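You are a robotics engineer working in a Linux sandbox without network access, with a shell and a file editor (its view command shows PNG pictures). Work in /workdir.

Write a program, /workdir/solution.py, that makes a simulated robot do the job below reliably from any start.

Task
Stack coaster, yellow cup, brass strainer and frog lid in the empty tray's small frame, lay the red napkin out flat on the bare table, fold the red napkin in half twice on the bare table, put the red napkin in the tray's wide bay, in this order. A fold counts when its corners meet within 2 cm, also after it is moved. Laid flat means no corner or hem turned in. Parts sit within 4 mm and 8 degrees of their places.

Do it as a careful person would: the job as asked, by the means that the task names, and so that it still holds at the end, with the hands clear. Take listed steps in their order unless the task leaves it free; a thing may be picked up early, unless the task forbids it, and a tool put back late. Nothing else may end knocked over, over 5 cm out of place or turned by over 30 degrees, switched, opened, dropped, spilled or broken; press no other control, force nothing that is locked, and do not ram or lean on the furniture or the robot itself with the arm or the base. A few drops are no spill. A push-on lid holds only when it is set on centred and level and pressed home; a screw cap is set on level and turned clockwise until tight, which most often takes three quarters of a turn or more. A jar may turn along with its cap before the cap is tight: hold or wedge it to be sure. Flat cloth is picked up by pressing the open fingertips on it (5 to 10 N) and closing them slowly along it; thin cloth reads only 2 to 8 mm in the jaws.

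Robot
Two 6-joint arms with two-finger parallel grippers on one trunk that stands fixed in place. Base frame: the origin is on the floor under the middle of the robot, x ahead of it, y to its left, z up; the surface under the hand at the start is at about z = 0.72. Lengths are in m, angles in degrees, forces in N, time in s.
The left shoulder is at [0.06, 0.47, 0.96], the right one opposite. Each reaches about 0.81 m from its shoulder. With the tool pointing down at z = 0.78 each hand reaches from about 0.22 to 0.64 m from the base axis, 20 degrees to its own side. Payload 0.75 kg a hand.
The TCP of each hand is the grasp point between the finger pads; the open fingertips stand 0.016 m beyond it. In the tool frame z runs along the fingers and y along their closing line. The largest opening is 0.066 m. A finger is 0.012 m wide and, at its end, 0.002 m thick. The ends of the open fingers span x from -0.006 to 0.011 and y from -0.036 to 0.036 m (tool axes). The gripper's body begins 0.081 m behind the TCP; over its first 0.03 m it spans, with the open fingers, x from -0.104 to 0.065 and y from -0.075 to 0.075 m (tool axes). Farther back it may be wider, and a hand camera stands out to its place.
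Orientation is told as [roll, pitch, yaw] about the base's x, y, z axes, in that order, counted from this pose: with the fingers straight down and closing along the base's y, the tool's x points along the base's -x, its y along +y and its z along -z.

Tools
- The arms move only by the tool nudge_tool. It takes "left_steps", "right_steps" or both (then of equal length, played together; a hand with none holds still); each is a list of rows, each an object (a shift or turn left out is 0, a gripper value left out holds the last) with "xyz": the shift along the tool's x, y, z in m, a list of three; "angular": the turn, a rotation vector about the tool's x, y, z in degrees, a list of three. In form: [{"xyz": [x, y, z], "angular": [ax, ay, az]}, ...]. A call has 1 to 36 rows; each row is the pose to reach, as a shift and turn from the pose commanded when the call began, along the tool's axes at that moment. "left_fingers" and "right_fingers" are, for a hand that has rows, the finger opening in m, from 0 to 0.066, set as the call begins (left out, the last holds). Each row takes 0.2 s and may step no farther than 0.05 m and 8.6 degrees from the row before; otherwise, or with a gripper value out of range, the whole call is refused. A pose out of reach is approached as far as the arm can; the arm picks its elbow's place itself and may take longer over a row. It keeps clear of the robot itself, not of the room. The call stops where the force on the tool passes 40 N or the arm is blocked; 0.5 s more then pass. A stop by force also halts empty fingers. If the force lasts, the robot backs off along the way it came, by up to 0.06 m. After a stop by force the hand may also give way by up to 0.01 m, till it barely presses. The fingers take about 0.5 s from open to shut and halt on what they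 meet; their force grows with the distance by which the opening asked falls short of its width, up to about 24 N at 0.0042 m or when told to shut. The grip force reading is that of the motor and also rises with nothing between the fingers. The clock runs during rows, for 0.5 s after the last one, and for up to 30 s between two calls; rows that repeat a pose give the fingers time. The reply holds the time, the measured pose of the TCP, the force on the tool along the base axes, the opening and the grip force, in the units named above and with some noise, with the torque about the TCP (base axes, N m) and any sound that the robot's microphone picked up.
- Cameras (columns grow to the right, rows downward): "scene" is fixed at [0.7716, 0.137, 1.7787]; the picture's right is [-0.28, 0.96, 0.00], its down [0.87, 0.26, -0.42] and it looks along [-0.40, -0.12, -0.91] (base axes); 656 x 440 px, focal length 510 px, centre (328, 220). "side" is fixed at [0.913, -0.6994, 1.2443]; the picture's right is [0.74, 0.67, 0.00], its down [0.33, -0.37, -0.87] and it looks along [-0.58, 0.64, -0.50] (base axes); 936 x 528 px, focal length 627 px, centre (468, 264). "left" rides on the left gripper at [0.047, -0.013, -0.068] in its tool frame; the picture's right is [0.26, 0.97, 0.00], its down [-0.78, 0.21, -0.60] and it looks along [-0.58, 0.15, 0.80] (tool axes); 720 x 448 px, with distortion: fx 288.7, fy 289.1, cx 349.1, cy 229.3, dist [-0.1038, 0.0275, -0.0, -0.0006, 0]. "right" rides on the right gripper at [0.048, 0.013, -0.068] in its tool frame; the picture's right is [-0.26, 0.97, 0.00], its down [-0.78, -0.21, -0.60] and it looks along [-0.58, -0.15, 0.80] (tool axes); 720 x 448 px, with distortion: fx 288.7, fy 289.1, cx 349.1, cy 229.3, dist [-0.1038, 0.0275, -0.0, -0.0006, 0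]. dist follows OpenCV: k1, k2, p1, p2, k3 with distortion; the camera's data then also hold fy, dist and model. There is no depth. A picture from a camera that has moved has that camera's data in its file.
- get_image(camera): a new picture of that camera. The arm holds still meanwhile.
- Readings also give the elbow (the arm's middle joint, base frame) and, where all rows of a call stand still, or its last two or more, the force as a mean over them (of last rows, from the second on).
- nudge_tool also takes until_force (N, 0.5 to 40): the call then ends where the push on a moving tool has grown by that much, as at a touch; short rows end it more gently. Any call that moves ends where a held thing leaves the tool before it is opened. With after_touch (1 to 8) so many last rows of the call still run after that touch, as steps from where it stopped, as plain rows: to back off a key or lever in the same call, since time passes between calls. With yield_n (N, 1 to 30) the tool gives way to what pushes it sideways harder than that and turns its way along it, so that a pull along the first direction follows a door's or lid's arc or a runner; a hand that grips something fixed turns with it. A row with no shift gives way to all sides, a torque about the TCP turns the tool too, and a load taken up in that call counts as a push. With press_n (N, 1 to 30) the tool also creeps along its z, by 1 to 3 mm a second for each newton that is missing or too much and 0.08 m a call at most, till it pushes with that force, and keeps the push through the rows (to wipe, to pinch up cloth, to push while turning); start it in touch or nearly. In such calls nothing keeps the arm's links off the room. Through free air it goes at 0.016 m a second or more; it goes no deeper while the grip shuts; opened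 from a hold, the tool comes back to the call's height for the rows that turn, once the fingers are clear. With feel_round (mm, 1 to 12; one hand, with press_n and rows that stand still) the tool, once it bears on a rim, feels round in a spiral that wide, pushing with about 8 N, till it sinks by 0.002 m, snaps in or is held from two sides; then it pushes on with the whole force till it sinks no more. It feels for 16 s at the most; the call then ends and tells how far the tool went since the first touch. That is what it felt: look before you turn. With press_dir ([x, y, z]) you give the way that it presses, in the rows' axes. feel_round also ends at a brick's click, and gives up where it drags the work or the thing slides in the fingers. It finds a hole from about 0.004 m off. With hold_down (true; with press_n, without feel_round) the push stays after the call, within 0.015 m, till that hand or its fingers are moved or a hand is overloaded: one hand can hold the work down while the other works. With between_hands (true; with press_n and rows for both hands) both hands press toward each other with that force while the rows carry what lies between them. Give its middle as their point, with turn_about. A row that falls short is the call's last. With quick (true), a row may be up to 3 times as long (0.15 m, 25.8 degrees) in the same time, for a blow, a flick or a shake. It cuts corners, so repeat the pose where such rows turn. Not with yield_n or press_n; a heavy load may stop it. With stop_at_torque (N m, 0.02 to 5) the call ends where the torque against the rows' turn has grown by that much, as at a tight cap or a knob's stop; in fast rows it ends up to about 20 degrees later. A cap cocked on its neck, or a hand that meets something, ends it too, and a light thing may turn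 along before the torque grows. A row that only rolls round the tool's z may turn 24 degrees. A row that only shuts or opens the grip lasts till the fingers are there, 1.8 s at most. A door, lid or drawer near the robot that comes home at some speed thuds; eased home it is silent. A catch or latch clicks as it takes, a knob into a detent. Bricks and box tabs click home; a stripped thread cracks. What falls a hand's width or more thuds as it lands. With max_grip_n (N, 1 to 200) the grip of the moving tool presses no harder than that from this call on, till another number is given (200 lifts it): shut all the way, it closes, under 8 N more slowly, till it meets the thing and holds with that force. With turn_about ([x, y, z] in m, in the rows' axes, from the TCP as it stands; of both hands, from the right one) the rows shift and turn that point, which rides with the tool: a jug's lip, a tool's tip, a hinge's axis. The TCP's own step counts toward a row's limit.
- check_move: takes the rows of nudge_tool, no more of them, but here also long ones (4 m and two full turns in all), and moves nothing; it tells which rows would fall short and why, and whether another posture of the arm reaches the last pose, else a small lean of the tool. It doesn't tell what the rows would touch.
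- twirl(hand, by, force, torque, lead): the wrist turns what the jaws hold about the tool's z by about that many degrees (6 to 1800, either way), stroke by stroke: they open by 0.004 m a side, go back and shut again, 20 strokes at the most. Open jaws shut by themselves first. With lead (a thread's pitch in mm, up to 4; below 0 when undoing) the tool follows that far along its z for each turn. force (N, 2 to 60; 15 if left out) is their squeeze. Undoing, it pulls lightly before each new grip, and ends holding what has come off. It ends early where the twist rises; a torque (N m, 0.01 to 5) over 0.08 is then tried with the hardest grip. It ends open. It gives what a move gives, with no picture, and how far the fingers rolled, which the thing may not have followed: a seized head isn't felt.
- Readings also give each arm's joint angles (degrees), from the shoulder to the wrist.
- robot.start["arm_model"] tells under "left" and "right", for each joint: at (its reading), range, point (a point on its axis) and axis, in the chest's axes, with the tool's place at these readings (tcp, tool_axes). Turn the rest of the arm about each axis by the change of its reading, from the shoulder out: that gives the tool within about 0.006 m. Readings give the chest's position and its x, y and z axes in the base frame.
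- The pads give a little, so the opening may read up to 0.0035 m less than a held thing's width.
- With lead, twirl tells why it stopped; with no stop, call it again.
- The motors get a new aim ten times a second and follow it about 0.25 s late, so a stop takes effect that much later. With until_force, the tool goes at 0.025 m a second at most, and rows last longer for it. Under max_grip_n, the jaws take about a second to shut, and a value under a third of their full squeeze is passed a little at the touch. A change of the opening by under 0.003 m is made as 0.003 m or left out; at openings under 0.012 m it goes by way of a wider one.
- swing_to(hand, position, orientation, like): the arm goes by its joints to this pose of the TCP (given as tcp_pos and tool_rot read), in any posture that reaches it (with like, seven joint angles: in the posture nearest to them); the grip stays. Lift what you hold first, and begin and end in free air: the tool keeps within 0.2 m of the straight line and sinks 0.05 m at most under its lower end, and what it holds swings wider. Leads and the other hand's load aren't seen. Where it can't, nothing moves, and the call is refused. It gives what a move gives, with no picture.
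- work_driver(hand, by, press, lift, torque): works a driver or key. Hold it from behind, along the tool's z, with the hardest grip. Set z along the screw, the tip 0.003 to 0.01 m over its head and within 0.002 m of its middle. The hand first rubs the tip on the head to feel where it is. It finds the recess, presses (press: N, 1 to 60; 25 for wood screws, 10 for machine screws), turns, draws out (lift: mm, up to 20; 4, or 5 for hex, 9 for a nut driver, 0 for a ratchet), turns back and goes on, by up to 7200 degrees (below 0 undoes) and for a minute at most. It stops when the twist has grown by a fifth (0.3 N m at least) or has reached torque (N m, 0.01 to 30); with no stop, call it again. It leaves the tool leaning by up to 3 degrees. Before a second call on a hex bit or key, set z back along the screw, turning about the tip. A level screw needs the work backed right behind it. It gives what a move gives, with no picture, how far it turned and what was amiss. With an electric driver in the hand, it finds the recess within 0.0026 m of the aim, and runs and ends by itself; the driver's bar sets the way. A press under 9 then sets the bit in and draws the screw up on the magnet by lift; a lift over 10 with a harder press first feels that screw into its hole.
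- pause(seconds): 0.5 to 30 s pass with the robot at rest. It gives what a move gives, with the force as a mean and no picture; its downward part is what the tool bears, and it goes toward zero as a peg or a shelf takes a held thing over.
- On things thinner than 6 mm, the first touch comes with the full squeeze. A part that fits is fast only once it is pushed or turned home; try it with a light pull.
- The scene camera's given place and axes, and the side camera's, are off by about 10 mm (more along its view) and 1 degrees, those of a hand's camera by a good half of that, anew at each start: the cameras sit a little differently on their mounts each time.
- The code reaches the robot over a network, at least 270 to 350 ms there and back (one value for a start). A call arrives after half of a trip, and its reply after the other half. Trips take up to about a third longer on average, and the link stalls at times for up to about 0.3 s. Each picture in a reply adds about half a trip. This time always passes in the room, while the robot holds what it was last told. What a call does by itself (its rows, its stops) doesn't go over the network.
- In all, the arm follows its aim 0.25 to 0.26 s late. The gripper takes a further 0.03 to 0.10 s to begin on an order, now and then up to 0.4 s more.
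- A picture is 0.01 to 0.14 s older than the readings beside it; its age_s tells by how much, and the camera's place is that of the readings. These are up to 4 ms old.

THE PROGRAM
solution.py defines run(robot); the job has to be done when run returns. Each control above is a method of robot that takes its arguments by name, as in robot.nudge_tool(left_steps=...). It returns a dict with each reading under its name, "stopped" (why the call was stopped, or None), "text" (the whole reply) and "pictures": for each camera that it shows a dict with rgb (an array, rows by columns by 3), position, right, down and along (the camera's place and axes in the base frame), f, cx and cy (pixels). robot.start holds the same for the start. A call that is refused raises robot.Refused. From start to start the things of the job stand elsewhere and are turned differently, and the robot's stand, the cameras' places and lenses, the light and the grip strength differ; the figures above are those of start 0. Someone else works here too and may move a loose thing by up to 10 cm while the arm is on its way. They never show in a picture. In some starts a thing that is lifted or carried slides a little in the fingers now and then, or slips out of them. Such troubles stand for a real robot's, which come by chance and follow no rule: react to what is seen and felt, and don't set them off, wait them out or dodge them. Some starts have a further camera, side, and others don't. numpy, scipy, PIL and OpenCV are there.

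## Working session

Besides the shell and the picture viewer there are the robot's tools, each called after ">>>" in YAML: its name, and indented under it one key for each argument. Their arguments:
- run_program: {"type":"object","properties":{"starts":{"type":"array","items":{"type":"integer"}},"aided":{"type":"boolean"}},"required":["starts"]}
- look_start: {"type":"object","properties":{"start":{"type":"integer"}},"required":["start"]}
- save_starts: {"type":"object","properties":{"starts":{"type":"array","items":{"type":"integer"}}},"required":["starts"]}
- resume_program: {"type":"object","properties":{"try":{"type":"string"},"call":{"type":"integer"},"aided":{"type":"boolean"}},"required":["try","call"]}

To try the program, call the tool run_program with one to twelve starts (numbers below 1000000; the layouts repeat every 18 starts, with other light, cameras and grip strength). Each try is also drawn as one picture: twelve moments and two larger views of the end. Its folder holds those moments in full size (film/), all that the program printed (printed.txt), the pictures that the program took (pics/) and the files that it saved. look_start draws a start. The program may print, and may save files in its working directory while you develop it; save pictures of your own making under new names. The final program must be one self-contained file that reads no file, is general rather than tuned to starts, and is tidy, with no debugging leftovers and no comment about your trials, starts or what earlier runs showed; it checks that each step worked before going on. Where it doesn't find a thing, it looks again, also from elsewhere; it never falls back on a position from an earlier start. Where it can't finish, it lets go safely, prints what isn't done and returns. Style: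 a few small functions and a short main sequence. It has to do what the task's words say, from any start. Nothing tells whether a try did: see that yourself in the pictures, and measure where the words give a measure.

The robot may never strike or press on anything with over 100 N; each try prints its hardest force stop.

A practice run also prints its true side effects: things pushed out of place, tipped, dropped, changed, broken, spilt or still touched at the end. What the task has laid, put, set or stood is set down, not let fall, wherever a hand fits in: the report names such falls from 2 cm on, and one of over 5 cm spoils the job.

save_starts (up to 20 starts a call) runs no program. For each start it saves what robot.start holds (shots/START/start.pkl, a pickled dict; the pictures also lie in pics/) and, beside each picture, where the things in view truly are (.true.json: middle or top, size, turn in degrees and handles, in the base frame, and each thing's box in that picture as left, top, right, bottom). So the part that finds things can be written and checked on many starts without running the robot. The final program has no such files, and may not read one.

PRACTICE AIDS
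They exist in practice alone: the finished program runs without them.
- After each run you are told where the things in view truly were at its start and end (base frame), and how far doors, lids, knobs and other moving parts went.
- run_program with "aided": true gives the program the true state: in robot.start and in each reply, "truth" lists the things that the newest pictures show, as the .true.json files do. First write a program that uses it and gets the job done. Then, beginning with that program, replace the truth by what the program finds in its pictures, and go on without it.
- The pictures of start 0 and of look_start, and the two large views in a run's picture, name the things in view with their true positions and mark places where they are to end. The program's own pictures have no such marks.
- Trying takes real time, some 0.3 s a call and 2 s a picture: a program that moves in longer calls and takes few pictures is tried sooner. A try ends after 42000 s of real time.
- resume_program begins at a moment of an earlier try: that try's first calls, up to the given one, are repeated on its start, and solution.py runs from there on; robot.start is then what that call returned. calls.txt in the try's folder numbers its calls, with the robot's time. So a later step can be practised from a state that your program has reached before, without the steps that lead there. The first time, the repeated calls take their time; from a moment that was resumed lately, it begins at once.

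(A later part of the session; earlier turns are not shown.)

View /workdir/tmp/v.png

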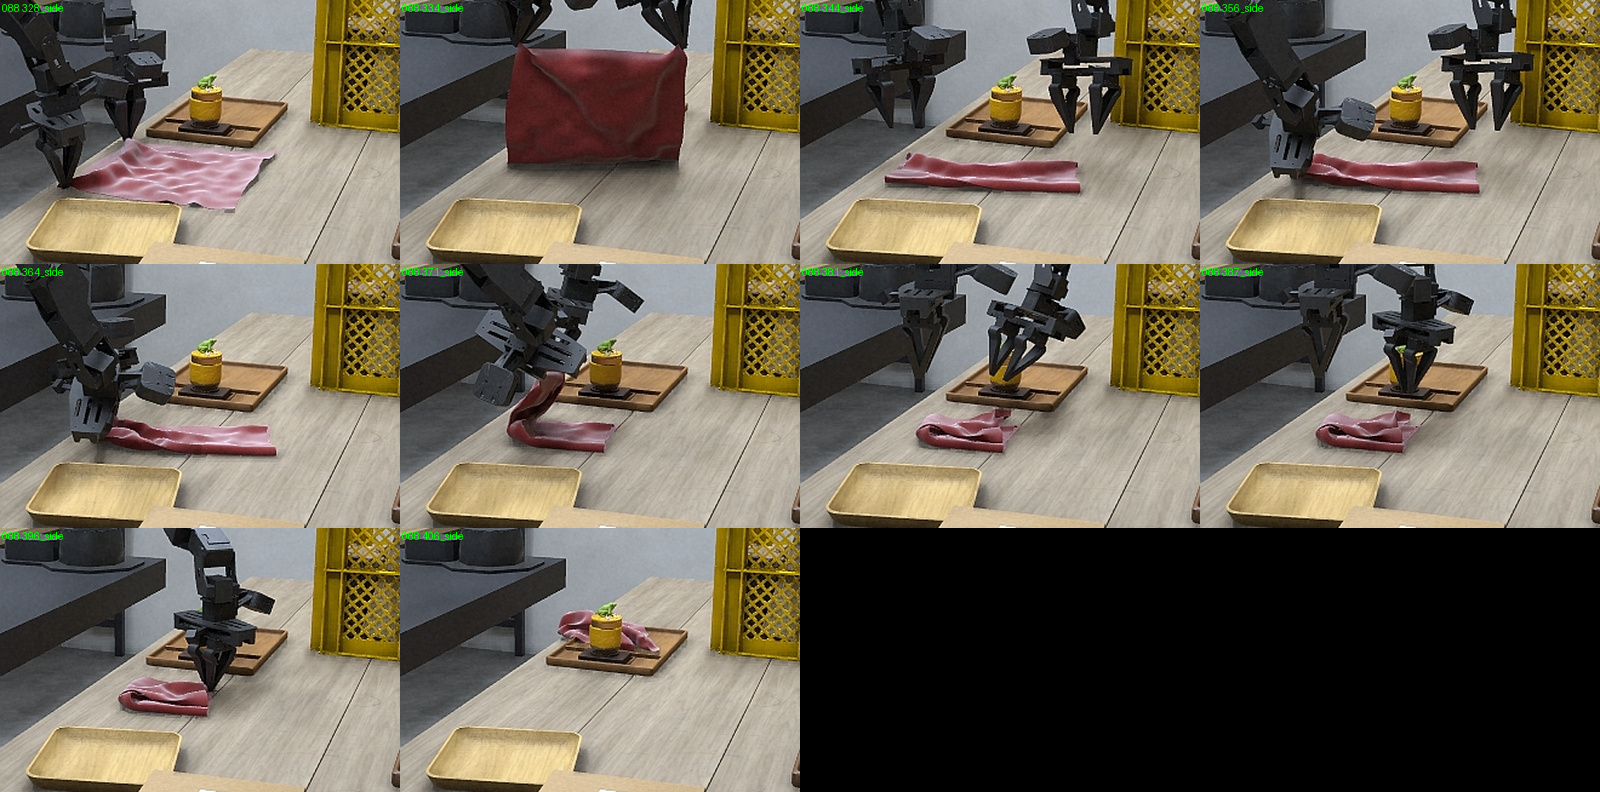

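```bash
cd /workdir && wc -l src/*.py dev/*.py
```

```text
   100 src/a_base.py
    89 src/b1_room.py
   248 src/b2_robot.py
   269 src/c_vision.py
   137 src/d_survey.py
   213 src/e_stack.py
   113 src/f_cloth.py
    78 src/g_lay.py
   203 src/h_fold.py
    20 dev/cam.py
    17 dev/col.py
   102 dev/fit0.py
    58 dev/fit1.py
    72 dev/fit2.py
    21 dev/fric.py
   139 dev/hooks.py
    28 dev/kin.py
    41 dev/log1.py
    28 dev/sfm.py
    38 dev/st.py
    22 dev/x1.py
    12 dev/x10.py
    24 dev/x11.py
    14 dev/x12.py
    18 dev/x2.py
     7 dev/x3.py
    13 dev/x4.py
    21 dev/x5.py
   116 dev/x6.py
    79 dev/x7.py
    19 dev/x8.py
    38 dev/x9.py
  2397 total
```

```bash
cd /workdir && cat src/a_base.py src/b1_room.py src/b2_robot.py
```

```text
"""Stacks a guest tea set in its tray, then lays out, folds and stows the napkin.

The scene camera finds things and checks each step; the hand cameras calibrate the arms
and measure close up. A hand's pose is that of the point between its fingertips.
Lengths are in metres and angles in degrees unless a comment says otherwise.
"""
import copy

import cv2
import numpy as np
from scipy import ndimage
from scipy.optimize import least_squares
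from scipy.spatial.transform import Rotation

TABLE = 0.72                 # height of the table top
TIP = 0.016                  # fingertips beyond the TCP
OPEN = 0.066                 # largest finger opening
UP = np.array([0.0, 0.0, 1.0])


class Trouble(Exception):
    """A step that could not be done."""


# ---------------------------------------------------------------- geometry

def turn(vector):
    """Rotation matrix of a rotation vector in radians."""
    return cv2.Rodrigues(np.asarray(vector, float))[0]


def frame(rotation=np.eye(3), position=(0, 0, 0)):
    pose = np.eye(4)
    pose[:3, :3], pose[:3, 3] = rotation, position
    return pose


def level(position, yaw=0.0):
    return frame(turn(UP * np.radians(yaw)), position)


def hand_pose(tip, yaw=0.0, lean=0.0):
    """Fingers down, closing across the heading yaw and leaning toward it."""
    return level(tip, yaw) @ frame(turn([0, -np.radians(lean), 0]) @ np.diag([-1.0, 1, -1]))


def aimed(target, yaw, lean, away):
    """A hand pose at a distance from the target, which then shows clear of the fingers in its camera."""
    return hand_pose(target, yaw, lean) @ frame(position=[0.3 * away - 0.014, 0, -away])


def shifted(pose, by):
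    return frame(position=by) @ pose


def nudged(pose, change):
    """The pose after a shift and a turn (radians) about its own origin."""
    return frame(turn(change[3:]) @ pose[:3, :3], pose[:3, 3] + change[:3])


def apply(pose, points):
    return np.asarray(points) @ pose[:3, :3].T + pose[:3, 3]


def gap(a, b):
    """Shift and rotation vector (radians) from pose a to pose b, in base axes."""
    return b[:3, 3] - a[:3, 3], Rotation.from_matrix(b[:3, :3] @ a[:3, :3].T).as_rotvec()


def between(a, b, share):
    shift, spin = gap(a, b)
    return frame(turn(spin * share) @ a[:3, :3], a[:3, 3] + shift * share)


def norm(v):
    return np.linalg.norm(v, axis=-1)


def dot(a, b):
    return np.sum(a * b, axis=-1)


def unit(v):
    return v / (norm(v)[..., None] + 1e-12)


def heading(v):
    return np.degrees(np.arctan2(v[1], v[0]))


def toward(yaw):
    return np.array([np.cos(np.radians(yaw)), np.sin(np.radians(yaw)), 0.0])


def wrap(angle, period=360):
    return (angle + period / 2) % period - period / 2


def at_height(point, height):
    return np.array([point[0], point[1], TABLE + height])


# ---------------------------------------------------------------- keeping clear

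def hand_balls():
    """Balls that enclose a hand, fingers first: x, y, z and radius in its frame, and the side it opens to."""
    fingers = [(0, side * r / 2, -back, r, side) for back, r in ((.03, .009), (.055, .015), (.08, .021))
               for side in (-1, 1)]
    rail = [(x, y, -.11, .017, 0) for x in (-.015, .015) for y in (-.06, -.03, 0, .03, .06)]
    camera = [(x, y, -.093, .016, 0) for x in (.04, .053) for y in (-.012, .012)]
    rest = [(-.05, 0, -.125, .025, 0), (-.085, 0, -.125, .028, 0), (-.085, 0, -.15, .025, 0),
            (0, 0, -.15, .04, 0), (0, 0, -.19, .04, 0)]
    return np.array(fingers + rail + camera + rest)


class Room:
    """What the arms must keep clear of, and how far poses fail to."""

    BALLS = hand_balls()
    RADII = np.r_[BALLS[:, 3], [.04] * 5]
    MARGIN = 0.007

    def __init__(self):
        self.boxes, self.edge = {}, None
        self.put("platform", [-.04, 0, .81], [.2, .62, .035])

    def put(self, name, middle, half, yaw=0.0):
        self.boxes[name] = (level(middle, yaw), np.array(half))

    def top_near(self, point, radius):
        """The height of the tallest thing on the table within a radius of a point."""
        return max([TABLE] + [pose[2, 3] + half[2] for pose, half in self.boxes.values() if norm(
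            np.maximum(np.abs((point - pose[:3, 3]) @ pose[:3, :2]) - half[:2], 0)) <= radius])

    def bare(self, points, margin):
        """Whether all points lie on the bare table, with a margin to its edge and to the things on it."""
        return all(point[0] > self.edge + margin and self.top_near(point, margin) == TABLE for point in points)

    def arm_strain(self, arm, poses, width):
        """For a stack of poses: the centres of the arm's balls, and by how much each limit is passed."""
        elbow, wrist, angles = arm.posture(poses)
        local = self.BALLS[:, :3] + np.outer(self.BALLS[:, 4], [0, width / 2, 0])
        hand = np.einsum("nij,kj->nki", poses[:, :3, :3], local) + poses[:, None, :3, 3]
        balls = np.hstack([hand, wrist[:, None] + (elbow - wrist)[:, None] * np.linspace(0, 1, 5)[:, None]])
        span = norm(wrist - arm.shoulder)[:, None]
        over = [span - 0.57, 0.2 - span, (np.abs(angles) - [150, 118, 165]) / 500, (18 - angles[:, 1:2]) / 500,
                (TABLE + self.MARGIN + self.RADII - balls[..., 2])[:, 6:]]
        for pose, half in self.boxes.values():
            beyond = np.abs((balls - pose[:3, 3]) @ pose[:3, :3]) - half
            over.append(self.RADII + self.MARGIN - norm(np.maximum(beyond, 0)) - np.minimum(beyond.max(-1), 0))
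        return balls, np.hstack(over)

    def strain(self, poses, widths):
        """By how much each limit is passed, for stacks of poses of one or both arms."""
        parts = [self.arm_strain(arm, poses[arm], widths[arm]) for arm in poses]
        over = [part[1] for part in parts]
        if len(parts) == 2:
            apart = norm(parts[0][0][:, :, None] - parts[1][0][:, None]) - self.RADII - self.RADII[:, None]
            over.append(1.5 * self.MARGIN - apart.min(-1))
        return np.maximum(np.hstack(over), 0)

    def ease(self, goals, widths, give, change=None):
        """Poses near the goals that pass no limit, the change that leads to them and the strain left.

        give tells, for each arm that may yield, how readily it does: the shift, then the turns
        about its heading, its closing line and the vertical.
        """
        scale = np.concatenate([np.r_[[g[0]] * 3, np.radians(g[1:])] for g in give.values()])
        last = np.zeros(len(scale)) if change is None else change
        change, probes = last, np.vstack([np.zeros(len(scale)), np.eye(len(scale)) * 0.01])

        def varied(changes):
            poses = {arm: np.repeat(goal[None], len(changes), 0) for arm, goal in goals.items()}
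            for arm, part in zip(give, np.split(changes * scale, len(give), 1)):
                axes = level([0, 0, 0], heading(goals[arm][:3, 1]) - 90)[:3, :3]
                tilt, spin = (Rotation.from_rotvec(part[:, 3:] * share @ axes.T) for share in ([1, 1, 0], [0, 0, 1]))
                poses[arm][:, :3, :3] = (spin * tilt).as_matrix() @ goals[arm][:3, :3]
                poses[arm][:, :3, 3] += part[:, :3]
            return poses

        for count in range(30):
            over = self.strain(varied(change + probes), widths) / 0.001
            slope = (over[1:] - over[0]) / 0.01
            step = np.linalg.solve(slope @ slope.T + np.eye(len(scale)), -slope @ over[0] - change + 0.5 * last)
            if norm(step) < 0.01:
                break
            change = change + step / max(1, norm(step) / (0.5 * 0.85 ** count))
        poses = varied(change[None])
        return {arm: poses[arm][0] for arm in give}, change, self.strain(poses, widths).max()


# ---------------------------------------------------------------- the robot

# How readily a hand yields, as Room.ease takes it.
FREE = (0.01, 15, 15, 15)    # empty, in the air
HELD = (0, 15, 20, 15)       # with cloth in its fingers
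LEVEL = (0, 0, 15, 4)        # both fingertips at one height


class Arm:
    """Kinematics of one arm, with its lag and the errors that its readings do not show."""

    JOINTS = [0, 1, 3, 4, 5, 6]
    # Spread of the errors: joint zeros (radians), base shift, camera shift and turn.
    SPREAD = np.array([.012, .008, .008, .04, .04, .05] + [.006] * 3 + [.004] * 3 + [.008] * 3)
    # How far friction lets each joint trail its command.
    PLAY = np.radians([.15, .65, .42, .1, .12, .1])

    def __init__(self, side, start):
        model, chest = start["arm_model"][side], np.array(start["chest position"])
        self.side = side
        self.zero = np.radians(model["at"])[self.JOINTS]
        self.limits = np.radians(model["range"])[self.JOINTS]
        self.points = np.array(model["point"])[self.JOINTS] + chest
        self.axes = unit(np.array(model["axis"])[self.JOINTS])
        tool = Rotation.from_matrix(np.array(model["tool_axes"]).T).as_matrix()
        self.tool = frame(tool, model["tcp"] + chest) @ frame(position=UP * TIP)
        self.shoulder = self.points[1]
        self.error, self.wood = np.zeros(len(self.SPREAD)), None
        self.floor = 0.0             # how high the fingertips seem to be when they touch the table
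        self.note(start)
        self.play = np.zeros(6)
        self.take_stock()

    def note(self, reply):
        angles = Rotation.from_euler("xyz", reply[self.side + "_tool_rot"], degrees=True)
        tcp = frame(angles.as_matrix() @ np.diag([-1.0, 1, -1]), reply[self.side + "_tcp_pos"])
        self.read = tcp @ frame(position=UP * TIP)
        self.joints = self.solve(self.read, np.radians(reply[self.side + "_joint angles"])[self.JOINTS])[0]
        self.width = reply[self.side + "_grip_width"]

    def take_stock(self):
        """Counts what the hand has missed so far as done, so that the next move makes up for it."""
        self.sent = self.chain(self.joints + self.play)[0]

    def chain(self, joints):
        """The hand's pose, and a point and the axis of each joint."""
        pose, points, axes = np.eye(4), [], []
        for point, axis, angle in zip(self.points, self.axes, joints - self.zero):
            points.append(apply(pose, point))
            axes.append(pose[:3, :3] @ axis)
            spin = turn(axis * angle)
            pose = pose @ frame(spin, point - spin @ point)
        return pose @ self.tool, np.array(points), np.array(axes)

    def solve(self, pose, joints):
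        """Joint angles near the given ones for a pose, and how far they miss it."""
        for _ in range(25):
            now, points, axes = self.chain(joints)
            miss = np.concatenate(gap(now, pose))
            if norm(miss) < 2e-5:
                break
            slope = np.hstack([np.cross(axes, now[:3, 3] - points), axes]).T
            step = slope.T @ np.linalg.solve(slope @ slope.T + 1e-4 * np.eye(6), miss)
            joints = np.clip(joints + step / max(1, 2 * norm(step)), *self.limits.T)
        return joints, norm(miss)

    def posture(self, poses):
        """For a stack of hand poses: elbows, wrists, and the wrist's swing, bend and roll in degrees."""
        fingers = poses[:, :3, 2]
        wrist = poses[:, :3, 3] - 0.216 * fingers
        span = norm(wrist - self.shoulder)[:, None]
        out = (wrist - self.shoulder) / span
        hinge = unit(np.cross(UP, out))
        along = (span ** 2 + 0.306 ** 2 - 0.3 ** 2) / (2 * span)
        elbow = self.shoulder + out * along + np.cross(out, hinge) * np.sqrt(np.maximum(0.306 ** 2 - along ** 2, 0))
        fore = unit(wrist - elbow)
        axis = unit(np.cross(fore, fingers))
        swing = np.arctan2(dot(np.cross(hinge, axis), fore), dot(hinge, axis))
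        roll = np.arctan2(dot(np.cross(axis, poses[:, :3, 1]), fingers), dot(axis, poses[:, :3, 1]))
        return elbow, wrist, np.degrees([swing, np.arccos(np.clip(dot(fore, fingers), -1, 1)), roll]).T

    def halfway(self, a, b):
        """A pose between two, on the way round that the wrist can roll."""
        middle = between(a, b, 0.5)
        rolls = self.posture(np.array([a, middle, b]))[2][:, 2]
        return nudged(middle, np.r_[0, 0, 0, middle[:3, 2] * np.pi * (abs(rolls[1] - rolls[::2].mean()) > 90)])

    def true_pose(self, joints, error):
        return shifted(self.chain(joints + error[:6])[0], error[6:9])

    @property
    def pose(self):
        return self.true_pose(self.joints, self.error)

    @property
    def tip(self):
        return self.pose[:3, 3]

    def pressing(self, force):
        """The options that make a call press straight down."""
        return {"press_n": force, "press_dir": (-self.pose[2, :3]).tolist()}

    def outline(self):
        """Centres and radii of balls that cover the whole arm."""
        elbow, wrist, _ = self.posture(self.pose[None])
        links = np.vstack([np.linspace(wrist[0], elbow[0], 12), np.linspace(elbow[0], self.shoulder, 10)])
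        hand = Room.BALLS[:, :3] + np.outer(Room.BALLS[:, 4], [0, self.width / 2, 0])
        tips = [(0, side * self.width / 2, -back) for side in (-1, 1) for back in (.005, .017, .042)]
        return (np.vstack([apply(self.pose, np.vstack([hand, tips])), links]),
                np.r_[Room.BALLS[:, 3], [.005, .007, .012] * 2, [.03] * 12, [.045] * 10])

    def lead(self, poses):
        """Commands that take the hand truly through the poses, each with the joints' share of play."""
        joints, anchor, play, last, out = self.joints, self.joints, self.play, self.sent, []
        for pose in poses:
            joints = self.solve(shifted(pose, -self.error[6:9]), joints + self.error[:6])[0] - self.error[:6]
            moved = np.abs(joints - anchor) > 0.001
            play = np.where(moved, self.PLAY * np.sign(joints - anchor), play)
            anchor = np.where(moved, joints, anchor)
            command = self.chain(anchor + play)[0]
            shift, spin = gap(last, command)
            last = between(last, command, 1 / max(1, norm(shift) / 0.046, norm(spin) / 0.11))
            out.append((last, play))
        return out

    def row(self, command):
        """The step from the last command to this one, as nudge_tool takes it."""
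        step = frame(position=UP * TIP) @ np.linalg.inv(self.sent) @ command @ frame(position=-UP * TIP)
        return {"xyz": step[:3, 3].tolist(),
                "angular": Rotation.from_matrix(step[:3, :3]).as_rotvec(degrees=True).tolist()}


class Rig:
    """Both arms and the cameras."""

    def __init__(self, robot):
        self.robot = robot
        self.left, self.right = Arm("left", robot.start), Arm("right", robot.start)
        self.arms = (self.left, self.right)
        self.room, self.stand = Room(), Stand()

    def look(self, arm=None):
        """A new picture from a hand's camera, or else from the scene camera."""
        mount = arm or self.stand
        picture = self.robot.get_image(camera=mount.side)["pictures"][mount.side]
        return View(picture, mount, [other for other in self.arms if other is not arm])

    def ease(self, stations, give, grip=None, alone=False):
        """The stations, changed so as to keep clear and in reach, and the worst strain that is left."""
        eased, change, worst = [], None, 0.0
        widths = {arm: arm.width if grip is None or arm not in stations[0] else grip for arm in self.arms}
        for goals in stations:
            others = {} if alone else now(self.arms)
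            poses, change, strain = self.room.ease({**others, **goals}, widths, {arm: give for arm in goals}, change)
            eased.append(poses)
            worst = max(worst, strain)
        return eased, worst

    def steer(self, *stations, give=HELD, **options):
        """A move on which the hands turn aside as far as they must."""
        way = fill([now(stations[0]), *stations], 0.04, 12)
        way, strain = self.ease(way, give, options.get("grip"))
        if strain > Room.MARGIN:
            raise Trouble("no clear way for the arms")
        return self.move(*way, **options)

    def travel(self, goals, over=0.13, give=FREE, speed=0.17, **options):
        """Takes the hands up to a height over the table, across and down to their goals."""
        def raised(pose):
            return shifted(pose, UP * max(0, TABLE + over - pose[2, 3]))

        first, last = ({arm: raised(poses[arm]) for arm in goals} for poses in (now(goals), goals))
        halfway = {arm: arm.halfway(first[arm], last[arm]) for arm in goals}
        return self.steer(first, halfway, last, goals, give=give, speed=speed, **options)

    def move(self, *stations, speed=0.14, grip=None, free=True, **options):
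        """Takes the hands through stations, each a pose for every moving arm. True unless stopped.

        What a free move misses, the next one makes up for; not so where a touch may hold it back.
        """
        arms = list(stations[0])
        dense = fill([now(arms), *stations], 0.2 * speed, 5.0)
        plans = {arm: arm.lead([station[arm] for station in dense]) for arm in arms}
        for first in range(0, len(dense), 27):
            part = {arm: plan[first:first + 27] for arm, plan in plans.items()}
            if not self.send({arm: [arm.row(pose) for pose, _ in plan] for arm, plan in part.items()}, grip, options):
                return False
            for arm, plan in part.items():
                arm.sent, arm.play = plan[-1]
        for arm in arms:
            if free:
                arm.take_stock()
        return True

    def send(self, rows, grip, options):
        call = dict(options)
        for arm in rows:
            call[arm.side + "_steps"] = rows[arm]
            if grip is not None:
                call[arm.side + "_fingers"] = float(grip)
        try:
            reply = self.robot.nudge_tool(**call)
        except self.robot.Refused as refusal:
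            raise Trouble(f"a move was refused ({refusal})")
        short = bool(reply["stopped"]) or "out of reach" in reply["text"]
        for arm in self.arms:
            arm.note(reply)
            if arm in rows and (short or "press_n" in options):
                arm.take_stock()
        return not short

    def lower(self, goals, hover=0.005, within=0.0012, point=(0, 0, 0)):
        """Stops over the goals to correct what a point of the hand misses, then goes down. False if held up."""
        def off(arm):
            return norm(apply(arm.pose - goals[arm], point)[:2]) > within

        if not self.move(lifted(goals, hover), speed=0.045):
            return False
        for _ in range(4):
            if arms := list(filter(off, goals)):
                self.move({arm: shifted(goals[arm], UP * (arm.tip[2] - goals[arm][2, 3] - .0005)) for arm in arms})
        return self.move(goals, speed=0.02, free=False) and all(arm.tip[2] < goals[arm][2, 3] + .004 for arm in goals)

    def stay(self, arms, rows=1, grip=None, **options):
        self.send({arm: [{"xyz": [0, 0, 0]}] * rows for arm in arms}, grip, options)

    def press(self, arm, force, rows, grip=None, **options):
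        self.stay([arm], rows, grip, **arm.pressing(force), **options)


def now(arms):
    return {arm: arm.pose for arm in arms}


def lifted(poses, height):
    return {arm: shifted(pose, UP * height) for arm, pose in poses.items()}


def fill(stations, shift, spin):
    """The stations after the first, with more between them so that no step exceeds shift or spin."""
    dense = []
    for last, goals in zip(stations, stations[1:]):
        gaps = [gap(last[arm], goals[arm]) for arm in goals]
        count = max(1, int(np.ceil(max(max(norm(s) / shift, np.degrees(norm(r)) / spin) for s, r in gaps))))
        dense += [{arm: between(last[arm], goals[arm], (k + 1) / count) for arm in goals} for k in range(count)]
    return dense
```

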